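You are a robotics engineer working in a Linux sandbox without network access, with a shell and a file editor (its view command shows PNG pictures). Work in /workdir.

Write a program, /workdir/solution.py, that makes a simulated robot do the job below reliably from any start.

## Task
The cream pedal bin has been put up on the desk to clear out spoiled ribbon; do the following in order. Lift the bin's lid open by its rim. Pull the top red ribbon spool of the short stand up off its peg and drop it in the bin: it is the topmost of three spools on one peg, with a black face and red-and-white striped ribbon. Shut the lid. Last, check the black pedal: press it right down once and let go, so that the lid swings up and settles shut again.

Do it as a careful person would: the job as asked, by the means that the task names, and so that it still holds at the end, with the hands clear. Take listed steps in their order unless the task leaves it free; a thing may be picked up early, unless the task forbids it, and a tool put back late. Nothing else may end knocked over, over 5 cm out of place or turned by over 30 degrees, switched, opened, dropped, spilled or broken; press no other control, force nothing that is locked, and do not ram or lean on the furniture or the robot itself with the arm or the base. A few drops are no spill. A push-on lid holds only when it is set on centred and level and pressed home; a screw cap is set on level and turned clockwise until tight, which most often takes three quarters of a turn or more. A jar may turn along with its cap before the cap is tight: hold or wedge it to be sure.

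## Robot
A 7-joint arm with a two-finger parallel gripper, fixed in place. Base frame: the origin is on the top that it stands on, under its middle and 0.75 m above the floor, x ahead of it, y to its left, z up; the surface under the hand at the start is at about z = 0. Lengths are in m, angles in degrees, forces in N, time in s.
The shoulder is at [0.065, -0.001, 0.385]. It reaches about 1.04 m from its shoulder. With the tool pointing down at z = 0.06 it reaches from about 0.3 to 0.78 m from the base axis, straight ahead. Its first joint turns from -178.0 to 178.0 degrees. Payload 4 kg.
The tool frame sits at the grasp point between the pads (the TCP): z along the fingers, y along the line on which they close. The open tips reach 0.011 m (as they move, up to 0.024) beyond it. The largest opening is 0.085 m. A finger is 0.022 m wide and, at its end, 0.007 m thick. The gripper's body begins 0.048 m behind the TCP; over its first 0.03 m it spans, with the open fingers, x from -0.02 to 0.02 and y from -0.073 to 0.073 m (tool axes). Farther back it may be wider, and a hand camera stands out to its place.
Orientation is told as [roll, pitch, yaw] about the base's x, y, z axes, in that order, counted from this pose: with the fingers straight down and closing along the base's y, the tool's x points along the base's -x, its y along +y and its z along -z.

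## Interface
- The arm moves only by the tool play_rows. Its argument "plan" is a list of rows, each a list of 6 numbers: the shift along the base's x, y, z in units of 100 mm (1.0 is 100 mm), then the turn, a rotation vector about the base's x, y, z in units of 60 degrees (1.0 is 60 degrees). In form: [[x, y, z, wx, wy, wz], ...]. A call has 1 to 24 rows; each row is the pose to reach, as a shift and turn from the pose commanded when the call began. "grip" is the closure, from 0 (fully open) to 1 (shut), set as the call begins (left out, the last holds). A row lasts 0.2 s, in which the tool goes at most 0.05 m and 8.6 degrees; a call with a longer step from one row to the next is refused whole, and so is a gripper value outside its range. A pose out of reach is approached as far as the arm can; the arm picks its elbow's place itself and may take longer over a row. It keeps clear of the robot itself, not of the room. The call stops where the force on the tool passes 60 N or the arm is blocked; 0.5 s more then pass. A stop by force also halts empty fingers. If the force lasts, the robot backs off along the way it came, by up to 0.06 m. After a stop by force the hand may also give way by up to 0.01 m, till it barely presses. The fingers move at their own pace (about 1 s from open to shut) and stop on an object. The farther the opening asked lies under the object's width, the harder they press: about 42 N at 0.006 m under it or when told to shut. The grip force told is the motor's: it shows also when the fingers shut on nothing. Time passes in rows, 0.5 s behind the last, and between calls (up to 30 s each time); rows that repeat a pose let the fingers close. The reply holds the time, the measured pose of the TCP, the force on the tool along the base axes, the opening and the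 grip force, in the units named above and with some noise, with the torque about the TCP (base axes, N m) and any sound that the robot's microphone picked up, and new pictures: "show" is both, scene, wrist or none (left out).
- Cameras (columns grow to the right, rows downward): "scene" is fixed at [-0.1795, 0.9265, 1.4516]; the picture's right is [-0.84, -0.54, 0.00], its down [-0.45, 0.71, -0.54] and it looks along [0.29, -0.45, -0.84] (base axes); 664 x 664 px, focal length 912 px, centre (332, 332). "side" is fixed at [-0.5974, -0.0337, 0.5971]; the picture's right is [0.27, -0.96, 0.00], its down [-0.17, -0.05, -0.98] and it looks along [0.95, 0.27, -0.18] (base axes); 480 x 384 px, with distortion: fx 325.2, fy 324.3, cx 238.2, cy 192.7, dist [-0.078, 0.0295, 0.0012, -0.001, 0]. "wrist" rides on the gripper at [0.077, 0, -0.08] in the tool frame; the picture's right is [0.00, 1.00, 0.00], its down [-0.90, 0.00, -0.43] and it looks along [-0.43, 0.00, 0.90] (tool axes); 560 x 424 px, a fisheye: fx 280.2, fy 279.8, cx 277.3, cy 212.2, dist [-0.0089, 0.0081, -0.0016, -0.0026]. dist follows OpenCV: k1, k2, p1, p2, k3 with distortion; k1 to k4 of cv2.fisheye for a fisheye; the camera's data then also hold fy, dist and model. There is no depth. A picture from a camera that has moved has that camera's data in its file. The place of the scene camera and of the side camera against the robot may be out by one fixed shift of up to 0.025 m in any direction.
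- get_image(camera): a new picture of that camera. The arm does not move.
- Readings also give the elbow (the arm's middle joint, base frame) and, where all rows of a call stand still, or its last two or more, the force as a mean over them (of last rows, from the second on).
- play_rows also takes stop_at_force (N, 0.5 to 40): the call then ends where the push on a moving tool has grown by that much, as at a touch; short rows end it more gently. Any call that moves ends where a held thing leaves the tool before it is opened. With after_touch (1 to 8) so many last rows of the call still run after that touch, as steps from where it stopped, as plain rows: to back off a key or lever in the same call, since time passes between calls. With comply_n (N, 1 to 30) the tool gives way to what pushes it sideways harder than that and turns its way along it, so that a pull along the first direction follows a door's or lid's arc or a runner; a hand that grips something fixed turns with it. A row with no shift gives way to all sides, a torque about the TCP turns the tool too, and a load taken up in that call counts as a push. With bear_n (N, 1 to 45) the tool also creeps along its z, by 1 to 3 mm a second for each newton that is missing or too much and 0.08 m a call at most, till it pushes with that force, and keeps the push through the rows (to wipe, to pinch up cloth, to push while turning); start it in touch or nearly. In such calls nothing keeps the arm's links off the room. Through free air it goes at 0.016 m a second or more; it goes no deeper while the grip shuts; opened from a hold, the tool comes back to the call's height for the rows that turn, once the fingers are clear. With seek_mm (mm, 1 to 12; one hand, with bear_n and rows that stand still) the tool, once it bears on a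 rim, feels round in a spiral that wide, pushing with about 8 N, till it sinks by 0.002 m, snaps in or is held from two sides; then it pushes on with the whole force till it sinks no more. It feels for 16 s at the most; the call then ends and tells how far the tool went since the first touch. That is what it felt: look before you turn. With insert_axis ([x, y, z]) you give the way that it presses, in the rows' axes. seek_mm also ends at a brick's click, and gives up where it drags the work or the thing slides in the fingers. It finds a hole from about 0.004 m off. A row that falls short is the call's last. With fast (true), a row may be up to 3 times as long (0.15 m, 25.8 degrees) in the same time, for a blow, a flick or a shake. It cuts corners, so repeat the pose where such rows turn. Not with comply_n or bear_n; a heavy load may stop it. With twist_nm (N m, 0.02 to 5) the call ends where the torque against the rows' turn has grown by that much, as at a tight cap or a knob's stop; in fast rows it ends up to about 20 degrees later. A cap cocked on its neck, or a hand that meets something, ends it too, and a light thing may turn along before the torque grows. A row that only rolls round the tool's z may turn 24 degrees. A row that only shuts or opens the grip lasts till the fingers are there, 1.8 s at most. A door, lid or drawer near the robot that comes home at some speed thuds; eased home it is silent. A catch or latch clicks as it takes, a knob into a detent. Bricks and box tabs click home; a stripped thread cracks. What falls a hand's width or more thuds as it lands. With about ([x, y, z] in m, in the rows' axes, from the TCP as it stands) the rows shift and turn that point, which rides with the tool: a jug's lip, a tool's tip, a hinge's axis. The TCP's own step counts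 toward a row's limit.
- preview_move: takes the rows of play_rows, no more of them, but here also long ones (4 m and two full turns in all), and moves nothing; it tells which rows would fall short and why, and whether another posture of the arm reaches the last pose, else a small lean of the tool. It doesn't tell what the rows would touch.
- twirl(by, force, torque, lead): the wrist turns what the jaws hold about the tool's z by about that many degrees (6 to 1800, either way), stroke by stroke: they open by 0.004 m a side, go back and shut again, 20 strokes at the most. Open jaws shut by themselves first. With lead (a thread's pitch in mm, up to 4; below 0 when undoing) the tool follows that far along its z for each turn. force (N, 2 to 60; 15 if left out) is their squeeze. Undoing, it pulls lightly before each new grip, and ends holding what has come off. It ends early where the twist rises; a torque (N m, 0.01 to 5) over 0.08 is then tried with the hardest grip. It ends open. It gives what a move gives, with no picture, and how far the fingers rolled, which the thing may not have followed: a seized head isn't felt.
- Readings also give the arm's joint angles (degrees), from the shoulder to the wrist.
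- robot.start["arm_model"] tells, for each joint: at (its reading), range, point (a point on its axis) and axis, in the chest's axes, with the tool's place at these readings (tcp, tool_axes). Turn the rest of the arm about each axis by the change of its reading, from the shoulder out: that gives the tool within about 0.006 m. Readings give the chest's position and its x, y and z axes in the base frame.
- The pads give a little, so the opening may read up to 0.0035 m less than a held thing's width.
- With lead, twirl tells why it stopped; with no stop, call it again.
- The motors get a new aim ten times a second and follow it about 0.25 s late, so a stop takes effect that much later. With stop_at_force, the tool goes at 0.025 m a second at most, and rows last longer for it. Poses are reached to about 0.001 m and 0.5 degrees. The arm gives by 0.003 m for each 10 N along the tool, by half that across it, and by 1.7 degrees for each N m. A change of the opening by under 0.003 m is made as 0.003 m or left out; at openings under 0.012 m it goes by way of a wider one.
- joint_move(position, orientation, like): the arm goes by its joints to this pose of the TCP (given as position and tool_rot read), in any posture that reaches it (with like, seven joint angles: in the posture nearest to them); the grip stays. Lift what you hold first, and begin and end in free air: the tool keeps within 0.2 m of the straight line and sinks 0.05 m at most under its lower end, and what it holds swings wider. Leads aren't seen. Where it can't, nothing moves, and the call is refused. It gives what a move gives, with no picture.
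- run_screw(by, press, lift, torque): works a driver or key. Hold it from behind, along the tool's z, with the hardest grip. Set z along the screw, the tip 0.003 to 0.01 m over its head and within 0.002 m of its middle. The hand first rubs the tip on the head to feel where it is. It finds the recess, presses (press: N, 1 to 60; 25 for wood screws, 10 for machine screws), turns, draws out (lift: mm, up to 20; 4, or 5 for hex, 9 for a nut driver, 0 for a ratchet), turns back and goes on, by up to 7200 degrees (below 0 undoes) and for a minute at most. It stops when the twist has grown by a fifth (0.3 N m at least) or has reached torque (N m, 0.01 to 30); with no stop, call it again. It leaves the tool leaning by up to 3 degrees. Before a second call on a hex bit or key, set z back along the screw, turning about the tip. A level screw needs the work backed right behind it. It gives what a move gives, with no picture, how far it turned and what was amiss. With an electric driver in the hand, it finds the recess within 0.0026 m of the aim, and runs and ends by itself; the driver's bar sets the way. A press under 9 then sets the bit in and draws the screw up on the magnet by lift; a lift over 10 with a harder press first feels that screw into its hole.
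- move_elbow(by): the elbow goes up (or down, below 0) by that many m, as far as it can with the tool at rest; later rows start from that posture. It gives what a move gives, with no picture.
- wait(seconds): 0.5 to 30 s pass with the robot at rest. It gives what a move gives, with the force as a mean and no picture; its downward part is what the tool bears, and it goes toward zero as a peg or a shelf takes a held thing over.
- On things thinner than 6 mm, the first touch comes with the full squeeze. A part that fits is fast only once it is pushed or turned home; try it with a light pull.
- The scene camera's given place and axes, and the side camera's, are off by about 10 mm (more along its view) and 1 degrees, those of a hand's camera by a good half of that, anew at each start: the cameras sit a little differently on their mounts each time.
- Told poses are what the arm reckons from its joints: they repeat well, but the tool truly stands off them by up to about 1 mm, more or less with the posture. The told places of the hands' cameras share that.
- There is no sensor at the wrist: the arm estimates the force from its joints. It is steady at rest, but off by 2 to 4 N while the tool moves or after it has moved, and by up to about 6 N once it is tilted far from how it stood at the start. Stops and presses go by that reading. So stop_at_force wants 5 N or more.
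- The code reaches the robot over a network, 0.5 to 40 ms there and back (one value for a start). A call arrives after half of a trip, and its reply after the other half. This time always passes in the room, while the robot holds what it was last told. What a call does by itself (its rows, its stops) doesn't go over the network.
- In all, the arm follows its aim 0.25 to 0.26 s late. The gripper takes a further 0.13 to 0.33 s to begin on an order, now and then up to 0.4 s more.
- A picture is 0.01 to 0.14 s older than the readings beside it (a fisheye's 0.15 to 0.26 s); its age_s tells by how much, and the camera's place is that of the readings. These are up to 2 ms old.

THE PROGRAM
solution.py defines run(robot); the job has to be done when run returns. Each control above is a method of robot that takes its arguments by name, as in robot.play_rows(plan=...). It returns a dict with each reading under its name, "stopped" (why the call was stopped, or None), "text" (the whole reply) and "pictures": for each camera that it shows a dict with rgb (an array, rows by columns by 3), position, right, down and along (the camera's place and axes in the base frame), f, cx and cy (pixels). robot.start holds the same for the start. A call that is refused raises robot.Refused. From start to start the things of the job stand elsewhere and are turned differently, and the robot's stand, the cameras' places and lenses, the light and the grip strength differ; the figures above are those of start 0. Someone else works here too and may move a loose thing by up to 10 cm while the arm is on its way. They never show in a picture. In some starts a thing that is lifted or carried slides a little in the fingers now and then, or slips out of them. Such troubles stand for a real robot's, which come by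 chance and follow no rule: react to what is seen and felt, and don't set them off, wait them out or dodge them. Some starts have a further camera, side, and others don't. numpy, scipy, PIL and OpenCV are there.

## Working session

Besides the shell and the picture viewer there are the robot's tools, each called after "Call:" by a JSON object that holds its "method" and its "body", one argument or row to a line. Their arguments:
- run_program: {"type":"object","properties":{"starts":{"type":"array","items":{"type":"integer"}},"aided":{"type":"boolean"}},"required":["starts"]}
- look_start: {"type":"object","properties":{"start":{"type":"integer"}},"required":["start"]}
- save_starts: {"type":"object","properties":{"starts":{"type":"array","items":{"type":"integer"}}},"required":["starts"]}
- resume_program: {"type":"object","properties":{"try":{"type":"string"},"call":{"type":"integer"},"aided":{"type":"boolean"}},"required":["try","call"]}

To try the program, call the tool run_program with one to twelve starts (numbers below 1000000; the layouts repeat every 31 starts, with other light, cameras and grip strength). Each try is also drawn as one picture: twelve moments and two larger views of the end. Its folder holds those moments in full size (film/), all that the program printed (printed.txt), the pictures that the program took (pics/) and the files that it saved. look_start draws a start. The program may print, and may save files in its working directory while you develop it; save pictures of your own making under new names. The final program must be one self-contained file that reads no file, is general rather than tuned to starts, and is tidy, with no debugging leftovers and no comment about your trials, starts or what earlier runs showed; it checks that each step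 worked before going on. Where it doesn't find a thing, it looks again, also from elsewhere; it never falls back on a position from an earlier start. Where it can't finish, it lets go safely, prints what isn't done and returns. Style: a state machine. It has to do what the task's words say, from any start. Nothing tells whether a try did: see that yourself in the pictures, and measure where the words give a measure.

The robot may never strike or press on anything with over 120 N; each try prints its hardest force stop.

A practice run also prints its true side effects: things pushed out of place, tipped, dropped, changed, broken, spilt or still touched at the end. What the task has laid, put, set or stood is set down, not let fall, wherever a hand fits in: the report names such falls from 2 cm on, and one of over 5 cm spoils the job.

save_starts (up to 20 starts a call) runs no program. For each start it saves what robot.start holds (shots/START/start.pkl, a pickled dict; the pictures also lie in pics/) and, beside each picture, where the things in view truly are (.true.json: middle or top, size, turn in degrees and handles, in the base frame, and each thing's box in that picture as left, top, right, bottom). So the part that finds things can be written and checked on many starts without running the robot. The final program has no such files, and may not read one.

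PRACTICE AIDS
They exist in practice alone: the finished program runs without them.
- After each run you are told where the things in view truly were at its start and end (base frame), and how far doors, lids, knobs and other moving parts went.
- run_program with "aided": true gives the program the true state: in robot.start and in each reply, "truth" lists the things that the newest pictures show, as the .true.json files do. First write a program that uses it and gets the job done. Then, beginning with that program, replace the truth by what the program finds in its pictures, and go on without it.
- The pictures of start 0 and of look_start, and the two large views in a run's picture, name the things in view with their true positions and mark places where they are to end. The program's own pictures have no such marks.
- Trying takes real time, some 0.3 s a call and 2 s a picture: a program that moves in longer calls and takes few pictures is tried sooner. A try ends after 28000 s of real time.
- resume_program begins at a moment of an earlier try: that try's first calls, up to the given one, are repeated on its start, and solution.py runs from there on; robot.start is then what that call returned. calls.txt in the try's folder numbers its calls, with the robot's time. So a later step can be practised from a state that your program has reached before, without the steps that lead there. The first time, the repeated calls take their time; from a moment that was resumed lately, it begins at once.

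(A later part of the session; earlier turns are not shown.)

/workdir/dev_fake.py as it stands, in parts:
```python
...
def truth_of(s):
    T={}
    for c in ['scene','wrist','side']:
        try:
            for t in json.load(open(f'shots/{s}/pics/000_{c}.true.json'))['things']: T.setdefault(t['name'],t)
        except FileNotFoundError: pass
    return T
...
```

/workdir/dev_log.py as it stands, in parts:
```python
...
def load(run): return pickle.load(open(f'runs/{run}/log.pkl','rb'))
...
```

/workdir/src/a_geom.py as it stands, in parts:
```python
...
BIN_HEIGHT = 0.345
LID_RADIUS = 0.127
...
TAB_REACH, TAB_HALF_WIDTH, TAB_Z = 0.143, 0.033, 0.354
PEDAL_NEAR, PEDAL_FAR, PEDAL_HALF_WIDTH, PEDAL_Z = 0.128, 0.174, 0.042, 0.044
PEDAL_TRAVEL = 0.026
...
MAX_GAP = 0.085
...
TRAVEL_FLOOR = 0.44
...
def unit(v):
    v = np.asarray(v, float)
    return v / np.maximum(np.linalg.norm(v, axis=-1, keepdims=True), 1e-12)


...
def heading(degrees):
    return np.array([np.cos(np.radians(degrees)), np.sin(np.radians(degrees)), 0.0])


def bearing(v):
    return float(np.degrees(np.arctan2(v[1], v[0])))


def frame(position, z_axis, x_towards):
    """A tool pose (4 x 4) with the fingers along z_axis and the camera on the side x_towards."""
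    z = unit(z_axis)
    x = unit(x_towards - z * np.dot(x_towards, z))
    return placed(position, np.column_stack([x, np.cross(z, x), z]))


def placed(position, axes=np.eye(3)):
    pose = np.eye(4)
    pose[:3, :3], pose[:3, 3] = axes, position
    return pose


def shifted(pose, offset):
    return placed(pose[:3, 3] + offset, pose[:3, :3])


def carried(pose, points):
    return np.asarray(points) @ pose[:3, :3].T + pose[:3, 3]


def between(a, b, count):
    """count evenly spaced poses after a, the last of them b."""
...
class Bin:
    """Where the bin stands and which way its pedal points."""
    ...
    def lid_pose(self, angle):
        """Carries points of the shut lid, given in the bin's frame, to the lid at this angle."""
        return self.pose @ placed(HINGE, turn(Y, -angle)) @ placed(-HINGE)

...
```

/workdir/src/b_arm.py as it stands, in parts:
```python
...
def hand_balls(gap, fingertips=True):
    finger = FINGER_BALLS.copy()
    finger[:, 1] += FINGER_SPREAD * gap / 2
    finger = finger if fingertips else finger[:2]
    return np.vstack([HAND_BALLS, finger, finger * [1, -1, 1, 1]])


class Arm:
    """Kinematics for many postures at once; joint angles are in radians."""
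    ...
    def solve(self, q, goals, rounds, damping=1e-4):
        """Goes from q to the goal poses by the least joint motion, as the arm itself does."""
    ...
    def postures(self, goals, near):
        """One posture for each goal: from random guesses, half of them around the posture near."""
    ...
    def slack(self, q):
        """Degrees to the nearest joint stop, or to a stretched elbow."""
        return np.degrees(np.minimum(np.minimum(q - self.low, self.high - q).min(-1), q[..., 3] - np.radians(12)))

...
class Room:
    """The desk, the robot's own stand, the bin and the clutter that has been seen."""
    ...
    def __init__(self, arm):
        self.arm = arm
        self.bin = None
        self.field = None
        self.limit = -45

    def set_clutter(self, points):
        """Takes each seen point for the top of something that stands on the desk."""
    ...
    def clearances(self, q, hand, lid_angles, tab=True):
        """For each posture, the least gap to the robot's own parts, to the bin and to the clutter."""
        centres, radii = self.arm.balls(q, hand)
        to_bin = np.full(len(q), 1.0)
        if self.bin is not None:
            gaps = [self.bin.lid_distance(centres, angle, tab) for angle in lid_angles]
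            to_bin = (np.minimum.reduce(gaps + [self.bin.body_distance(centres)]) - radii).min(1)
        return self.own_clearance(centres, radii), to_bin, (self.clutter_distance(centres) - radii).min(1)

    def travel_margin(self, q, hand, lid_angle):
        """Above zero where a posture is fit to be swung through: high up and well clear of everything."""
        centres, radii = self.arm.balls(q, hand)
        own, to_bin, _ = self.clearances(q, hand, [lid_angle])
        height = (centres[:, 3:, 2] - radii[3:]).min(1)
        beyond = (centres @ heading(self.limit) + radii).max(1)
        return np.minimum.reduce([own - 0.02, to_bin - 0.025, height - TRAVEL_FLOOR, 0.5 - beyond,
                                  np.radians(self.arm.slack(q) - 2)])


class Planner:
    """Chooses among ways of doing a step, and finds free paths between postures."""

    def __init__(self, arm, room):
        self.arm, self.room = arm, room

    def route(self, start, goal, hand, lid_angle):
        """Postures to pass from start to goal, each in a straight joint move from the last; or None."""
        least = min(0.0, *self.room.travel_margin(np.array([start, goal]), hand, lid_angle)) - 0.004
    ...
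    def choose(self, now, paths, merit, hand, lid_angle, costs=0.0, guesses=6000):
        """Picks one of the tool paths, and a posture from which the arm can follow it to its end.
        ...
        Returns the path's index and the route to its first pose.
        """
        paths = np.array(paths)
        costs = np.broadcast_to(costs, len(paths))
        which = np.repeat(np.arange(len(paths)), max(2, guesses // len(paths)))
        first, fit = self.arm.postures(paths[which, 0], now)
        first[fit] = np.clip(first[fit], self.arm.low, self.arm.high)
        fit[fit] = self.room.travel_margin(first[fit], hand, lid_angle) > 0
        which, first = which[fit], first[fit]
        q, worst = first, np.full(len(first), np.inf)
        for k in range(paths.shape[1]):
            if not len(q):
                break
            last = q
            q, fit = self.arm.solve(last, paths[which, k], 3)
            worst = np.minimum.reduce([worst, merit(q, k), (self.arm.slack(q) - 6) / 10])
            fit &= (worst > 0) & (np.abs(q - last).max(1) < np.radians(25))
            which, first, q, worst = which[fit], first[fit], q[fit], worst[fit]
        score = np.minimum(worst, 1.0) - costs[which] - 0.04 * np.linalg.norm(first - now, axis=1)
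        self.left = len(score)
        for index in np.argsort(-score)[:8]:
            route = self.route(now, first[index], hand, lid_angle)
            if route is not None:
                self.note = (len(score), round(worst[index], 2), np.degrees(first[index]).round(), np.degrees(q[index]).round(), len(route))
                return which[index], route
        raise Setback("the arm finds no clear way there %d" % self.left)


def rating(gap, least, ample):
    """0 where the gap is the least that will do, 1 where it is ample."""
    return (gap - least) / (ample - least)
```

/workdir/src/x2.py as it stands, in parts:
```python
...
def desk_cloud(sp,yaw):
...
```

```bash
cd /workdir; cat > src/c_ways.py <<'E'

# ---------------------------------------------------------------- ways of doing each step

TAB_GAP = 0.034
TIP = 0.024
CAMERA_ON_TOOL = placed([0.077, 0.0, -0.08], np.column_stack([Y, unit([-0.9, 0, -0.43]), unit([-0.43, 0, 0.9])]))


def overhead(pose, gap, direction=Z):
    """The pose moved along direction till the whole hand is at travelling height."""
    balls = hand_balls(gap)
    lowest = (carried(pose, balls[:, :3])[:, 2] - balls[:, 3]).min()
    return shifted(pose, direction * max(0.0, TRAVEL_FLOOR + 0.015 - lowest) / direction[2])


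def leaning(towards, tilt):
    """The unit vector that leans from upright by tilt towards this bearing."""
    return np.sin(np.radians(tilt)) * heading(towards) + np.cos(np.radians(tilt)) * Z


def tab_grip(side, swing):
    """The hand at the shut lid's tab, in the bin's frame: level, come from swing degrees round to one side."""
    inner_tip_corner = frame([LID_RADIUS + 0.004, side * 0.003, TAB_Z], -heading(side * swing), X)
    return inner_tip_corner @ placed([0.011, 0.0, -TIP])


def beside_tab(grip):
    return grip @ placed([0.015, 0.0, -0.055])


def lid_way(bin_, grip, start, end):
    """Poses from overhead to the tab, round with the lid, and away again; with the lid's angle at each."""
    def way_in(angle):
        held = bin_.lid_pose(angle) @ grip
        beside = beside_tab(held)
        top = overhead(beside, TAB_GAP)
        return [top] + between(top, beside, 4) + between(beside, held, 2)

    arc = list(np.linspace(start, end, 11)[1:-1])
    poses = way_in(start) + [bin_.lid_pose(angle) @ grip for angle in arc] + way_in(end)[::-1]
    return poses, [start] * 7 + arc + [end] * 7


def spool_grip(face, direction, tilt):
    """The hand round the spool whose top face has its middle at face, reaching along a bearing."""
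    return frame(face - 0.007 * Z, -leaning(direction + 180, tilt), -heading(direction)) @ placed([0, 0, -0.004])


def spool_way(grip, direction):
    """Poses from overhead down to the grip; the last stretch is straight down the peg."""
    above = shifted(grip, 0.075 * Z)
    back = shifted(above, 0.03 * Z - 0.04 * heading(direction))
    top = overhead(back, MAX_GAP)
    return [top] + between(top, back, 6) + [above] + between(above, grip, 2)


def drop_way(bin_, direction, tilt):
    release = frame(carried(bin_.pose, [0.005, 0.0, BIN_HEIGHT - 0.01]), -leaning(direction + 180, tilt),
                    -heading(direction))
    top = overhead(shifted(release, 0.14 * Z), MAX_GAP)
    return [top] + between(top, release, 3)


def pedal_way(bin_, towards, tilt, roll):
    """Poses from overhead to the shut fingertips' touch on the pedal, and on to the pedal's stop."""
    back = leaning(bin_.front + towards, tilt)
    spot = carried(bin_.pose, [PEDAL_FAR - 0.016, 0.0, PEDAL_Z])
    touch = frame(spot, -back, heading(bin_.front + roll)) @ placed([0.0, 0.0, -TIP])
    lowest_corner = (0.011 * abs(touch[2, 0]) + 0.007 * abs(touch[2, 1]))
    touch = shifted(touch, lowest_corner * Z)
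    near = shifted(touch, 0.03 * Z)
    top = overhead(near, 0.0, back)
    return [top] + between(top, near, 9) + [touch, shifted(touch, -PEDAL_TRAVEL * Z)]

E
python3 - <<'E'
s=open('/workdir/src/b_arm.py').read()
s=s.replace("""        beyond = (centres @ heading(self.limit) + radii).max(1)
        return np.minimum.reduce([own - 0.02, to_bin - 0.025, height - TRAVEL_FLOOR, 0.5 - beyond,
""","""        inside = np.max([radius - np.linalg.norm(centres[..., :2] - middle[:2], axis=-1)
                         for middle, radius in self.airspace.values()], axis=0).min(1)
        return np.minimum.reduce([own - 0.02, to_bin - 0.025, height - TRAVEL_FLOOR, inside,
""").replace("        self.limit = -45\n","        self.airspace = {\"robot\": (np.zeros(2), 0.55)}\n")
s=s.replace("""        which, first = which[fit], first[fit]
""","""        which, first = which[fit], first[fit]
        self.dbg = [len(first)]
""").replace("""q[fit], worst[fit]
""","""q[fit], worst[fit]
            self.dbg.append(len(q))
""")
open('/workdir/src/b_arm.py','w').write(s)
E
cat > dev_p2.py <<'E'
import sys,time
exec(''.join(open(f'src/{f}.py').read() for f in ('a_geom','b_arm','c_ways','x2')))
from dev_fake import truth_of
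def test(n,what):
    d=pickle.load(open(f'shots/{n}/start.pkl','rb')); T=truth_of(n); arm=Arm(d); room=Room(arm); pl=Planner(arm,room)
    sp=np.array(T['ribbon spool']['centre']); dy=T['ribbon spool']['yaw']+180; B=room.bin=Bin(*T['pedal bin']['centre'][:2],T['pedal bin']['yaw']-90)
    room.set_clutter(desk_cloud(sp,dy)); room.airspace['bin']=(B.centre,0.55); room.airspace['spool']=(sp,0.17); q=np.radians(d['joint angles'])
    def go(name,opts,paths,merit,gap,lid,costs=0):
        t=time.time()
        try:
            i,r=pl.choose(q,paths,merit,hand_balls(gap),lid,costs); print(n,name,opts[i],pl.note[0],pl.note[1],pl.note[2].astype(int).tolist(),pl.note[4],'%.1fs'%(time.time()-t))
        except Setback as e: print(n,name,'FAIL',pl.dbg)
    if 'l' in what:
        opts=[(s,a) for s in (1,-1) for a in (60,75,85,95)]; lids=lid_way(B,tab_grip(1,80),0,92)[1]
        def merit(q,k):
            o,b,c=room.clearances(q,hand_balls(0.03,False),[lids[k]],False)
            return np.minimum.reduce([rating(o,0.015,0.05),rating(b,0.0,0.012),rating(c,0.01,0.05)])
        go('lid',opts,[lid_way(B,tab_grip(*o),0,92)[0] for o in opts],merit,0.034,0)
    if 's' in what:
        opts=[(dy,t) for t in (35,40,45)]
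        def merit(q,k):
            o,b,c=room.clearances(q,hand_balls(0.085),[94])
            return np.minimum.reduce([rating(o,0.015,0.05),rating(b,0.02,0.05),rating(c,-0.005,0.02)])
        go('spool',opts,[spool_way(spool_grip(np.r_[sp[:2],0.084],*o),o[0]) for o in opts],merit,0.085,94)
    if 'd' in what:
        opts=[(a,t) for t in (10,25,40) for a in range(0,360,20)]
        def merit(q,k):
            o,b,c=room.clearances(q,hand_balls(0.085),[94])
            return np.minimum.reduce([rating(o,0.015,0.05),rating(b,0.01,0.035)])
        go('drop',opts,[drop_way(B,*o) for o in opts],merit,0.085,94)
    if 'p' in what:
        opts=[(a,t,r) for t in (15,22,30,38) for a in range(-80,81,20) for r in (-40,0,40)]
        def merit(q,k):
            o,b,c=room.clearances(q,hand_balls(0.0,k<9),[0] if k<10 else range(0,95,13))
            return np.minimum.reduce([rating(o,0.015,0.05),rating(b,0.003,0.025),rating(c+(0.0 if k<10 else 0.03),0.01,0.04)])
        go('pedal',opts,[pedal_way(B,*o) for o in opts],merit,0.0,0,[o[1]*0.005 for o in opts])
for n in ([int(a) for a in sys.argv[2:]] or range(31)): test(n,sys.argv[1])
E
python3 dev_p2.py l; python3 dev_p2.py sd 0 1 4 10 12 15 16 24; python3 dev_p2.py p
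```

```text
0 lid (1, 85) 33 1.0 [-13, 35, -63, 124, 105, -62, 49] 2 1.3s
1 lid (1, 85) 73 0.75 [88, 48, -46, 85, 123, 97, -28] 2 1.1s
2 lid (-1, 85) 46 1.21 [26, 73, -63, 34, -32, 83, -1] 3 1.4s
3 lid FAIL [518, 400, 395, 381, 364, 348, 333, 222, 211, 187, 157, 53, 53, 53, 53, 53, 52, 0]
4 lid (1, 85) 36 0.65 [-45, 28, -36, 118, 118, -93, 48] 3 0.7s
5 lid FAIL [0]
6 lid (1, 85) 11 0.2 [96, 58, -42, 60, 122, 106, -17] 2 0.6s
7 lid FAIL [302, 257, 253, 236, 224, 204, 164, 19, 19, 19, 19, 19, 19, 19, 6, 6, 2, 0]
8 lid (1, 85) 2 0.07 [94, 52, -45, 76, 120, 106, -24] 3 1.5s
9 lid (1, 85) 55 0.6 [-69, 58, -92, 127, 129, -38, 29] 3 0.6s
10 lid (1, 85) 33 0.97 [-5, 71, -102, 124, 36, -1, 122] 3 0.7s
11 lid (-1, 85) 132 0.84 [11, 73, -78, 56, -21, 64, 0] 3 1.6s
12 lid (-1, 85) 32 1.1 [31, 73, -57, 29, -37, 96, -1] 3 1.4s
13 lid FAIL [230, 148, 141, 133, 129, 129, 129, 0]
14 lid (1, 85) 32 0.59 [92, 58, -46, 63, 126, 101, -17] 3 1.4s
15 lid FAIL [773, 432, 342, 340, 340, 338, 337, 0]
16 lid (1, 85) 39 0.82 [89, 62, -50, 55, 132, 99, -12] 3 1.4s
17 lid FAIL [476, 245, 182, 142, 134, 134, 134, 134, 134, 133, 126, 123, 63, 0]
18 lid FAIL [222, 199, 192, 180, 166, 158, 131, 11, 11, 11, 11, 11, 11, 11, 6, 1, 1, 0]
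19 lid (1, 85) 28 0.86 [-21, 55, -88, 125, 115, -33, 41] 2 0.6s
20 lid FAIL [0]
21 lid (1, 85) 5 0.18 [93, 51, -46, 79, 121, 104, -25] 3 1.5s
22 lid (1, 85) 13 0.44 [89, 48, -47, 86, 123, 100, -28] 3 1.6s
23 lid FAIL [0]
24 lid FAIL [323, 293, 213, 69, 28, 7, 7, 5, 5, 5, 5, 1, 0]
25 lid FAIL [0]
26 lid (1, 85) 1 0.06 [94, 50, -46, 81, 121, 105, -26] 2 1.2s
27 lid (-1, 85) 25 0.56 [36, 69, -2, 24, -87, 101, 2] 3 1.4s
28 lid (-1, 85) 103 0.71 [12, 73, -77, 54, -21, 60, -1] 3 0.6s
29 lid (1, 85) 31 0.26 [-18, 59, -95, 130, -68, 24, -137] 2 1.0s
30 lid (1, 85) 59 1.01 [85, 47, -41, 84, 122, 94, -29] 2 0.6s
0 spool (45.0, 35) 3493 0.78 [104, -23, 120, 88, -13, 65, -110] 3 1.3s
0 drop (100, 10) 342 0.99 [68, 35, -14, 47, 5, 89, -159] 2 0.5s
1 spool (45.0, 40) 1620 0.78 [119, -20, 138, 89, 153, -62, 78] 2 1.0s
1 drop (20, 25) 174 0.08 [90, 47, 29, 29, -1, 92, 127] 3 1.2s
4 spool (0.0, 35) 3585 0.81 [61, -19, 130, 90, -21, 67, -102] 1 1.2s
4 drop (40, 10) 865 1.19 [79, 42, 94, 71, -51, 99, -140] 1 0.4s
10 spool (45.0, 40) 1478 0.76 [96, -14, 122, 100, 150, -63, 84] 2 1.0s
10 drop (20, 25) 338 0.08 [92, 45, 21, 32, 6, 91, 122] 3 1.0s
12 spool (45.0, 45) 2945 0.78 [-81, 28, -65, 90, -18, 59, -105] 2 1.2s
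12 drop (120, 10) 235 1.14 [53, 30, -42, 62, 14, 86, -149] 2 1.2s
15 spool (0.0, 35) 3936 0.81 [-72, 22, 5, 77, -37, 74, -96] 1 1.1s
15 drop (60, 10) 1253 1.12 [14, 26, -18, 62, 3, 84, -150] 1 0.4s
16 spool (45.0, 40) 2610 0.78 [-67, 28, -60, 87, -12, 57, -115] 2 1.3s
16 drop (60, 25) 52 0.08 [-94, -67, -48, 37, 64, -109, 10] 2 0.5s
24 spool (45.0, 40) 2548 0.76 [-81, 18, -62, 97, -24, 60, -103] 2 1.3s
24 drop (100, 25) 153 0.08 [-96, -45, -132, 40, -50, 86, -136] 2 0.5s
0 pedal (60, 30, 40) 18 0.14 [14, -22, -15, 118, -35, 78, -121] 2 1.6s
1 pedal FAIL [58, 55, 55, 44, 44, 44, 44, 44, 12, 10, 0]
2 pedal FAIL [0]
3 pedal (60, 30, -40) 31 0.37 [-16, 60, -143, 114, -134, -87, -118] 3 0.6s
4 pedal (-40, 22, 40) 30 0.44 [39, 20, -68, 87, -145, -100, -50] 2 0.6s
5 pedal (0, 30, -40) 827 1.23 [-35, 27, -13, 68, -21, 99, -110] 1 0.7s
6 pedal FAIL [0]
7 pedal FAIL [74, 62, 60, 56, 53, 41, 14, 14, 8, 7, 0]
8 pedal FAIL [2, 1, 1, 0]
9 pedal (-20, 22, -40) 57 0.75 [36, 22, -71, 87, 39, 98, 36] 2 0.6s
10 pedal (0, 15, 40) 51 0.23 [70, 35, -68, 69, 47, 97, 128] 2 2.0s
11 pedal FAIL [0]
12 pedal FAIL [0]
13 pedal FAIL [0]
14 pedal FAIL [0]
15 pedal (0, 22, -40) 183 0.88 [21, 16, -74, 93, 36, 91, 28] 1 0.4s
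16 pedal FAIL [0]
17 pedal (-60, 38, 0) 42 0.48 [-81, 28, -125, 116, -2, 51, -71] 2 0.6s
18 pedal FAIL [73, 64, 63, 61, 55, 40, 14, 14, 9, 7, 0]
19 pedal (0, 15, 40) 25 0.23 [52, 38, -97, 85, 52, 102, 118] 2 0.6s
20 pedal (-20, 30, -40) 879 1.24 [-38, 16, -7, 83, -26, 91, -91] 1 0.7s
21 pedal FAIL [9, 5, 5, 4, 3, 3, 3, 3, 0]
22 pedal FAIL [43, 41, 40, 34, 23, 22, 22, 20, 11, 9, 0]
23 pedal (-20, 30, -40) 792 1.24 [-6, 12, 34, 91, -34, 93, -85] 1 0.7s
24 pedal (-60, 30, -40) 54 0.23 [21, -7, -28, 108, -19, 52, -124] 2 2.5s
25 pedal (0, 30, -40) 313 1.29 [22, 25, 10, 71, -32, 97, -111] 2 0.7s
26 pedal FAIL [13, 10, 10, 7, 3, 3, 3, 3, 0]
27 pedal FAIL [0]
28 pedal FAIL [0]
29 pedal (-20, 15, 40) 21 0.22 [-113, -37, 93, 78, 51, 106, 119] 2 8.4s
30 pedal FAIL [52, 41, 40, 40, 40, 40, 40, 40, 22, 21, 0]
```

```bash
cd /workdir; cat > dev_p3.py <<'E'
import sys,time
exec(''.join(open(f'src/{f}.py').read() for f in ('a_geom','b_arm','c_ways','x2')))
from dev_fake import truth_of
def setup(n):
    d=pickle.load(open(f'shots/{n}/start.pkl','rb')); T=truth_of(n); arm=Arm(d); room=Room(arm); pl=Planner(arm,room)
    sp=np.array(T['ribbon spool']['centre']); dy=T['ribbon spool']['yaw']+180; B=room.bin=Bin(*T['pedal bin']['centre'][:2],T['pedal bin']['yaw']-90)
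    room.set_clutter(desk_cloud(sp,dy)); room.airspace['bin']=(B.centre,0.55); room.airspace['spool']=(sp,0.17); q=np.radians(d['joint angles'])
    return arm,room,pl,B,sp,dy,q
if __name__=='__main__':
  AL=[-100,-90,-75,-60,-45,-30,0,30,45,60,75,90,100]
  print('   ',' '.join('%11d'%a for a in AL))
  for n in [int(a) for a in sys.argv[1:]]:
    arm,room,pl,B,sp,dy,q0=setup(n); out=[]
    for a in AL:
        g=tab_grip(1 if a>=0 else -1,max(abs(a),0.1)); cnt=[]
        for t in (0,92):
            q,ok=arm.postures(np.array([B.lid_pose(t)@g]*300),q0); q=q[ok]
            o,b,c=room.clearances(q,hand_balls(0.03,False),[t],False)
            ok=(o>0.015)&(b>0)&(c>0.01)&(arm.slack(q)>4); cnt.append(ok.sum())
            if t==0: q1=q[ok]
        ok=np.ones(len(q1),bool)
        for t in np.linspace(0,92,12)[1:]:
            if not len(q1): break
            q1,k=arm.solve(q1,B.lid_pose(t)@g,3); o,b,c=room.clearances(q1,hand_balls(0.03,False),[t],False)
            ok&=k&(o>0.015)&(b>0)&(c>0.01)&(arm.slack(q1)>4)
        out.append('%3d/%3d/%3d'%(*cnt,ok.sum()))
    print('%3d'%n,' '.join(out))
E
python3 dev_p3.py 0 3 4 10 15 29 1 7 18 16 2 12 13 28 5 17 20 24 25
```

```text
           -100         -90         -75         -60         -45         -30           0          30          45          60          75          90         100
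  0   0/  0/  0   0/  0/  0   0/  0/  0   0/  0/  0   8/  0/  0  78/  0/  0  34/  0/  0   0/  0/  0   0/  0/  0   0/  0/  0  43/268/ 18  59/239/ 23   0/  0/  0
  3   0/  0/  0   0/  0/  0   0/  0/  0   0/  0/  0   0/  0/  0  71/  0/  0   0/  0/  0   0/  0/  0   0/  0/  0   0/  0/  0  83/  0/  0  60/171/ 16   0/  0/  0
  4   0/  0/  0  26/  0/  0  17/  0/  0   9/  0/  0   9/  0/  0   6/  0/  0   0/  0/  0   0/  0/  0   0/  0/  0   0/  0/  0  97/ 49/ 22  93/ 90/ 22   0/  0/  0
 10   0/  0/  0   0/  0/  0   0/  0/  0   0/  0/  0   0/  0/  0   0/  0/  0  91/  0/  0  19/  0/  0   0/  0/  0   0/  0/  0 111/  0/  0  61/255/ 26   0/  0/  0
 15   0/  0/  0   0/  0/  0   0/  0/  0  80/  0/  0  53/  0/  0  24/  0/  0  16/  0/  0   0/  0/  0   0/  0/  0   0/193/  0   0/192/  0 170/183/ 35   0/  0/  0
 29   0/  0/  0   0/  0/  0   0/  0/  0   0/  0/  0  17/  0/  0  91/  0/  0  49/  0/  0   0/  0/  0   0/  0/  0   0/  0/  0   0/204/  0  77/181/ 25   0/  0/  0
  1   0/  0/  0   0/  0/  0   0/  0/  0   0/  0/  0   0/  0/  0   0/  0/  0   0/  0/  0   0/119/  0   0/101/  0  30/ 68/ 18  50/ 64/ 25  84/ 88/ 58   0/  0/  0
  7   0/  0/  0   0/  0/  0   0/  0/  0   0/  0/  0   0/  0/  0   0/  0/  0   0/  0/  0   0/ 57/  0   0/ 44/  0   0/ 34/  0   9/ 51/  3  78/ 41/ 18   0/  0/  0
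 18   0/  0/  0   0/  0/  0   0/  0/  0   0/  0/  0   0/  0/  0   0/  0/  0   0/  0/  0   0/ 50/  0   0/ 38/  0   0/ 23/  0   9/ 28/  1  66/ 26/ 13   0/  0/  0
 16   0/  0/  0   0/  0/  0   0/  0/  0   0/  0/  0   0/  0/  0   0/  0/  0   0/  0/  0   0/145/  0   0/ 71/  0   0/ 46/  0  56/ 34/ 28  86/ 56/ 46   0/  0/  0
  2   0/  0/  0 119/ 66/ 45 126/ 69/ 57   0/ 71/  0   0/ 50/  0   0/ 49/  0   0/  0/  0   0/  0/  0   0/  0/  0   0/  0/  0   0/  0/  0   0/  0/  0   0/  0/  0
 12   0/  0/  0  93/ 73/ 54  70/ 78/ 49   0/ 77/  0   0/ 60/  0   0/ 51/  0   0/  0/  0   0/  0/  0   0/  0/  0   0/  0/  0   0/  0/  0   0/  0/  0   0/  0/  0
 13   0/  0/  0 135/ 68/ 53   0/ 68/  0   0/ 71/  0   0/ 52/  0   0/ 56/  0   0/  0/  0   0/  0/  0   0/  0/  0   0/  0/  0   0/  0/  0   0/  0/  0   0/  0/  0
 28   0/  0/  0 144/ 70/ 53 164/ 87/ 57   0/ 85/  0   0/ 56/  0   0/ 41/  0   0/  0/  0   0/  0/  0   0/  0/  0   0/  0/  0   0/  0/  0   0/  0/  0   0/  0/  0
  5   0/  0/  0   0/ 60/  0   0/ 60/  0   0/ 63/  0   0/108/  0 132/ 23/  0 135/  0/  0  84/  0/  0   0/  0/  0   0/  0/  0   0/  0/  0   0/  0/  0   0/  0/  0
 17   0/  0/  0  40/ 81/  1  66/ 41/  7 104/ 34/  2  84/ 65/ 14  76/  0/  0  61/  0/  0   0/  0/  0   0/  0/  0   0/  0/  0   0/  0/  0   0/  0/  0   0/  0/  0
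 20   0/  0/  0   0/ 58/  0   0/ 50/  0   0/ 55/  0  36/ 85/  1 134/150/ 32 130/  0/  0  56/  0/  0   0/  0/  0   0/  0/  0   0/  0/  0   0/  0/  0   0/  0/  0
 24   0/  0/  0  29/ 89/  3  50/ 85/ 20  85/  0/  0 120/  0/  0  75/  0/  0  56/  0/  0   0/  0/  0   0/  0/  0   0/  0/  0   0/  0/  0   0/  0/  0   0/  0/  0
 25   0/  0/  0   1/ 42/  0   0/ 22/  0   0/ 22/  0   0/  0/  0  89/  0/  0  67/  0/  0  39/  0/  0   5/  0/  0   0/  0/  0   0/  0/  0   0/  0/  0   0/  0/  0
```

```bash
cd /workdir; python3 - <<'E'
s=open('/workdir/src/b_arm.py').read()
a=s.index('    def travel_margin'); b=s.index('class Planner')
s=s[:a]+'''    def travel_margin(self, q, hand, lid_angle):
        """Above zero where a posture is fit to be swung through: high up and well clear of everything."""
        centres, radii = self.arm.balls(q, hand)
        own, to_bin, to_clutter = self.gaps(centres, radii, [lid_angle])
        centres, radii = centres[:, 3:], radii[3:]
        inside = [np.minimum(reach - np.linalg.norm(centres[..., :2] - middle[:2], axis=-1),
                             centres[..., 2] - radii - floor) for middle, reach, floor in self.airspace.values()]
        return np.minimum.reduce([own - 0.015, to_bin - 0.018, to_clutter - 0.03, np.max(inside, axis=0).min(1),
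                                  np.radians(self.arm.slack(q) - 2)])


'''+s[b:]
s=s.replace('''        centres, radii = self.arm.balls(q, hand)
        to_bin = np.full(len(q), 1.0)
''','''        return self.gaps(*self.arm.balls(q, hand), lid_angles, tab)

    def gaps(self, centres, radii, lid_angles, tab=True):
        to_bin = np.full(len(centres), 1.0)
''').replace('(np.zeros(2), 0.55)}','(np.zeros(2), 0.55, TRAVEL_FLOOR)}')
open('/workdir/src/b_arm.py','w').write(s)
E
sed -i 's/(B.centre,0.55)/(B.centre,0.52,0.24)/; s/(sp,0.17)/(sp,0.17,0.44)/' dev_p3.py
cat > dev_p4.py <<'E'
from dev_p3 import *
def face_way(B,side,swing,angles):
    g=tab_grip(side,swing); P=[B.lid_pose(a)@g for a in angles]
    off=placed([0.025,0,-0.06]); return [P[0]@off]+P+[P[-1]@off]
def edge_grip(pitch,flip): return frame([0.138,0,TAB_Z],-leaning(0,pitch),flip*leaning(0,pitch+90))@placed([0,0,-0.008])
def edge_way(B,p0,p1,flip,angles):
    P=[B.lid_pose(a)@edge_grip(p0+(p1-p0)*a/92,flip) for a in angles]
    off=placed([0,0,-0.06]); return [P[0]@off]+P+[P[-1]@off]
for n in [int(a) for a in sys.argv[2:]] or range(31):
    arm,room,pl,B,sp,dy,q=setup(n); ang=np.linspace(0,92,11); lids=[0]+list(ang)+[92]; out='%2d '%n
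    def go(name,opts,paths,merit,gap,lid,costs=0):
        t=time.time()
        try:
            i,r=pl.choose(q,paths,merit,hand_balls(gap),lid,costs); return '%s %-16s n%-4d m%.2f r%d %.1fs | '%(name,opts[i],pl.note[0],pl.note[1],pl.note[4],time.time()-t)
        except Setback as e: return '%s FAIL %s | '%(name,pl.dbg[0::3])
    def M(gap):
        def merit(q,k):
            o,b,c=room.clearances(q,hand_balls(gap,False),[lids[k]],False)
            return np.minimum.reduce([rating(o,0.015,0.05),rating(b,0.0,0.012),rating(c,0.01,0.05)])
        return merit
    if 'l' in sys.argv[1]:
        opts=[(s,a) for s in (1,-1) for a in (30,45,60,75,85,92)]
        out+=go('F',opts,[face_way(B,*o,ang) for o in opts],M(0.03),0.034,0)
        opts=[(a,b,f) for a in (-15,5,30,55,80) for b in (-15,15,50,90,130,165) for f in (1,-1)]
        out+=go('E',opts,[edge_way(B,*o,ang) for o in opts],M(0.07),0.085,0,[abs(o[0]-o[1])*0.001 for o in opts])
    if 'p' in sys.argv[1]:
        def pway(towards,tilt,roll):
            back = leaning(B.front + towards, tilt); spot = carried(B.pose, [PEDAL_FAR - 0.016, 0.0, PEDAL_Z])
            touch = frame(spot, -back, heading(B.front + roll)) @ placed([0.0, 0.0, -TIP])
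            touch = shifted(touch, (0.011 * abs(touch[2, 0]) + 0.007 * abs(touch[2, 1])) * Z)
            near = shifted(touch, 0.03 * Z); out=unit(back+0.25*heading(B.front)+0.5*Z); top=shifted(near,out*0.22/out[2])
            return [top] + between(top, near, 6) + [touch, shifted(touch, -PEDAL_TRAVEL * Z)]
        opts=[(a,t,r) for t in (18,28,38,48) for a in range(-100,101,20) for r in (-30,0,30)]
        def merit(q,k):
            o,b,c=room.clearances(q,hand_balls(0.0,k<6),[0] if k<7 else range(0,95,13))
            return np.minimum.reduce([rating(o,0.015,0.05),rating(b,0.003,0.025),rating(c+(0.0 if k<7 else 0.03),0.01,0.04)])
        out+=go('P',opts,[pway(*o) for o in opts],merit,0.0,0,[o[1]*0.005 for o in opts])
    print(out)
E
python3 dev_p4.py lp
```

```text
 0 F (1, 85)          n21   m0.81 r3 1.1s | E (5, 165, -1)     n28   m1.33 r3 0.5s | P (-20, 28, -30)   n76   m1.04 r3 0.5s | 
 1 F (1, 85)          n83   m0.65 r2 0.8s | E FAIL [0] | P (80, 38, -30)    n18   m0.13 r2 4.1s | 
 2 F (-1, 85)         n123  m1.21 r3 1.5s | E FAIL [731, 263, 86, 31, 0] | P FAIL [289, 153, 0] | 
 3 F FAIL [150, 104, 29, 29, 8] | E (30, 165, -1)    n39   m1.02 r2 0.6s | P (-20, 28, 30)    n127  m1.23 r2 1.1s | 
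 4 F (1, 85)          n18   m0.23 r3 0.6s | E (5, 130, -1)     n89   m1.32 r2 0.6s | P (-40, 28, 30)    n65   m0.98 r2 0.6s | 
 5 F FAIL [42, 36, 35, 19, 0] | E (80, 130, 1)     n850  m1.24 r1 0.9s | P (20, 28, -30)    n902  m1.23 r1 0.7s | 
 6 F (1, 92)          n17   m0.20 r2 0.5s | E FAIL [0] | P (80, 38, -30)    n2    m0.09 r2 0.5s | 
 7 F (1, 85)          n6    m0.04 r3 3.5s | E (-15, -15, -1)   n35   m0.76 r3 2.5s | P (80, 48, 30)     n6    m0.13 r3 1.3s | 
 8 F (1, 85)          n3    m0.10 r3 1.3s | E FAIL [0] | P (80, 48, 0)      n4    m0.02 r2 2.1s | 
 9 F (1, 85)          n34   m0.44 r3 1.0s | E (30, 130, -1)    n124  m1.32 r2 0.6s | P (-20, 28, 30)    n83   m1.11 r2 1.7s | 
10 F (1, 85)          n26   m0.74 r2 0.5s | E (30, 165, -1)    n66   m1.45 r2 3.9s | P (-20, 28, 30)    n200  m1.23 r2 1.1s | 
11 F (-1, 75)         n141  m0.73 r3 0.6s | E FAIL [700, 380, 85, 24, 0] | P (-80, 48, 0)     n23   m0.18 r2 0.6s | 
12 F (-1, 85)         n124  m1.21 r3 5.1s | E FAIL [221, 201, 99, 8] | P FAIL [232, 146, 0] | 
13 F (-1, 92)         n70   m0.20 r3 0.6s | E FAIL [743, 307, 101, 40, 0] | P FAIL [256, 174, 0] | 
14 F (1, 85)          n58   m0.54 r3 1.4s | E FAIL [0] | P (80, 38, -30)    n12   m0.10 r2 4.0s | 
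15 F (1, 92)          n6    m0.06 r2 0.9s | E (55, 130, -1)    n453  m1.21 r1 0.6s | P (0, 28, -30)     n267  m1.34 r1 0.6s | 
16 F (1, 85)          n67   m0.75 r3 1.5s | E FAIL [0] | P FAIL [103, 63, 0] | 
17 F FAIL [92, 61, 19] | E (80, 165, 1)     n126  m1.77 r3 1.3s | P (-60, 48, 0)     n81   m0.57 r3 3.6s | 
18 F FAIL [26, 7, 7, 7, 4] | E (-15, -15, -1)   n34   m0.92 r3 1.4s | P FAIL [140, 79, 19] | 
19 F (1, 85)          n25   m0.67 r2 0.5s | E FAIL [1110, 780, 288, 186, 85] | P (0, 28, 30)      n126  m1.05 r2 0.6s | 
20 F FAIL [83, 36, 35, 23, 23] | E (80, 130, 1)     n773  m1.15 r1 0.8s | P (20, 28, -30)    n844  m1.23 r1 0.6s | 
21 F (1, 85)          n19   m0.26 r3 1.1s | E FAIL [0] | P (80, 38, -30)    n9    m0.13 r2 0.5s | 
22 F (1, 92)          n33   m0.20 r3 4.3s | E FAIL [0] | P (80, 48, -30)    n9    m0.48 r2 0.5s | 
23 F FAIL [38, 31, 30, 19, 0] | E (80, 130, 1)     n735  m1.21 r1 0.8s | P (20, 28, -30)    n839  m1.23 r1 0.6s | 
24 F FAIL [241, 63, 0] | E (55, 165, 1)     n189  m1.14 r3 0.7s | P (-60, 38, 0)     n90   m0.53 r3 1.3s | 
25 F FAIL [18, 11, 1] | E (80, 165, 1)     n99   m1.08 r2 0.6s | P (0, 28, -30)     n481  m1.34 r2 0.7s | 
26 F (1, 92)          n14   m0.06 r2 1.9s | E FAIL [0] | P (80, 48, -30)    n2    m0.12 r3 1.4s | 
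27 F (-1, 85)         n139  m0.73 r3 3.4s | E FAIL [812, 308, 103, 44, 0] | P FAIL [257, 179, 0] | 
28 F (-1, 85)         n125  m0.60 r3 0.6s | E FAIL [0] | P FAIL [298, 157, 0] | 
29 F (1, 92)          n14   m0.20 r3 1.2s | E (5, 165, 1)      n22   m0.96 r2 0.6s | P (-20, 28, 0)     n48   m0.75 r2 0.9s | 
30 F (1, 85)          n74   m0.92 r2 0.5s | E FAIL [0] | P (80, 48, -30)    n10   m0.51 r2 0.5s | 
```

```bash
cd /workdir; ls; wc -l src/*.py dev_*.py; cat src/a_geom.py
```

```text
dev
dev_cam.py
dev_crop.py
dev_fake.py
dev_h.py
dev_k1.py
dev_list.py
dev_log.py
dev_m1.py
dev_m2.py
dev_m3.py
dev_p1.py
dev_p2.py
dev_p3.py
dev_p4.py
dev_sheet.py
log.pkl
pics
runs
shots
solution.py
src
start0
  139 src/a_geom.py
  221 src/b_arm.py
   74 src/c_ways.py
   31 src/x1.py
   62 src/x2.py
   20 src/x3.py
   76 src/x4.py
   44 src/xbase.py
   72 dev_cam.py
   19 dev_crop.py
   31 dev_fake.py
   12 dev_h.py
   24 dev_k1.py
   12 dev_list.py
   11 dev_log.py
   21 dev_m1.py
   25 dev_m2.py
   20 dev_m3.py
   12 dev_p1.py
   37 dev_p2.py
   27 dev_p3.py
   38 dev_p4.py
   10 dev_sheet.py
 1038 total
"""Open the pedal bin by its rim, bin the top ribbon spool, shut the lid and try the pedal."""

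import itertools

import cv2
import numpy as np
from scipy import ndimage
from scipy.optimize import least_squares
from scipy.spatial.transform import Rotation

# Lengths are in metres, angles in degrees and forces in newtons.

# The bin, in its own frame: x towards the pedal, z up from the desk.
BIN_RADIUS = 0.125
BIN_HEIGHT = 0.345
LID_RADIUS = 0.127
LID_TOP = 0.385
HINGE = np.array([-0.126, 0.0, 0.349])
LID_OPEN = 94.0
TAB_REACH, TAB_HALF_WIDTH, TAB_Z = 0.143, 0.033, 0.354
PEDAL_NEAR, PEDAL_FAR, PEDAL_HALF_WIDTH, PEDAL_Z = 0.128, 0.174, 0.042, 0.044
PEDAL_TRAVEL = 0.026

# The spool and its stand.
SPOOL_RADIUS = 0.034
SPOOL_THICKNESS = 0.025
SPOOL_TOP = 0.084
PEG_TOP = 0.132

# The robot.
MAX_GAP = 0.085
MAST_XY = np.array([-0.06, 0.172])
TRAVEL_FLOOR = 0.44

X, Y, Z = np.eye(3)
TOOL_DOWN = np.diag([-1.0, 1.0, -1.0])


class Setback(Exception):
    """A step did not come off."""


# ---------------------------------------------------------------- geometry

def unit(v):
    v = np.asarray(v, float)
    return v / np.maximum(np.linalg.norm(v, axis=-1, keepdims=True), 1e-12)


def turn(axis, degrees):
    return Rotation.from_rotvec(unit(axis) * degrees, degrees=True).as_matrix()


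def rotvec(matrix):
    return Rotation.from_matrix(matrix).as_rotvec()


def heading(degrees):
    return np.array([np.cos(np.radians(degrees)), np.sin(np.radians(degrees)), 0.0])


def bearing(v):
    return float(np.degrees(np.arctan2(v[1], v[0])))


def frame(position, z_axis, x_towards):
    """A tool pose (4 x 4) with the fingers along z_axis and the camera on the side x_towards."""
    z = unit(z_axis)
    x = unit(x_towards - z * np.dot(x_towards, z))
    return placed(position, np.column_stack([x, np.cross(z, x), z]))


def placed(position, axes=np.eye(3)):
    pose = np.eye(4)
    pose[:3, :3], pose[:3, 3] = axes, position
    return pose


def shifted(pose, offset):
    return placed(pose[:3, 3] + offset, pose[:3, :3])


def carried(pose, points):
    return np.asarray(points) @ pose[:3, :3].T + pose[:3, 3]


def between(a, b, count):
    """count evenly spaced poses after a, the last of them b."""
    share = np.arange(1, count + 1)[:, None] / count
    poses = np.tile(np.eye(4), (count, 1, 1))
    poses[:, :3, 3] = a[:3, 3] + share * (b[:3, 3] - a[:3, 3])
    poses[:, :3, :3] = Rotation.from_rotvec(share * rotvec(b[:3, :3] @ a[:3, :3].T)).as_matrix() @ a[:3, :3]
    return list(poses)


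def pose_gap(a, b):
    """Distance and angle between two poses."""
    return np.linalg.norm(a[:3, 3] - b[:3, 3]), np.degrees(np.linalg.norm(rotvec(a[:3, :3] @ b[:3, :3].T)))


def cylinder_distance(points, radius, low, high):
    out = np.hypot(points[..., 0], points[..., 1]) - radius
    over = np.maximum(points[..., 2] - high, low - points[..., 2])
    return np.hypot(np.maximum(out, 0), np.maximum(over, 0)) + np.minimum(np.maximum(out, over), 0)


def box_distance(points, low, high):
    out = np.maximum(np.asarray(low) - points, points - np.asarray(high))
    return np.linalg.norm(np.maximum(out, 0), axis=-1) + np.minimum(out.max(-1), 0)


class Bin:
    """Where the bin stands and which way its pedal points."""

    def __init__(self, x, y, front):
        self.centre = np.array([x, y, 0.0])
        self.front = front
        self.pose = placed(self.centre, turn(Z, front))

    def lid_pose(self, angle):
        """Carries points of the shut lid, given in the bin's frame, to the lid at this angle."""
        return self.pose @ placed(HINGE, turn(Y, -angle)) @ placed(-HINGE)

    def body_distance(self, points):
        """Distance to the open-topped body."""
        p = points - self.centre
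        wall = np.abs(np.hypot(p[..., 0], p[..., 1]) - (BIN_RADIUS - 0.006)) - 0.006
        wall = np.where(p[..., 2] > BIN_HEIGHT, np.hypot(np.maximum(wall, 0), p[..., 2] - BIN_HEIGHT), wall)
        return np.minimum(wall, cylinder_distance(p, BIN_RADIUS, 0.0, 0.06))

    def lid_distance(self, points, angle, tab=True):
        p = carried(np.linalg.inv(self.lid_pose(angle)), points)
        gap = np.minimum(cylinder_distance(p, LID_RADIUS, BIN_HEIGHT, LID_TOP - 0.02),
                         cylinder_distance(p, LID_RADIUS - 0.02, BIN_HEIGHT, LID_TOP))
        if tab:
            gap = np.minimum(gap, box_distance(p, [0.1, -TAB_HALF_WIDTH, TAB_Z - 0.003],
                                               [TAB_REACH, TAB_HALF_WIDTH, TAB_Z + 0.003]))
        return gap
```

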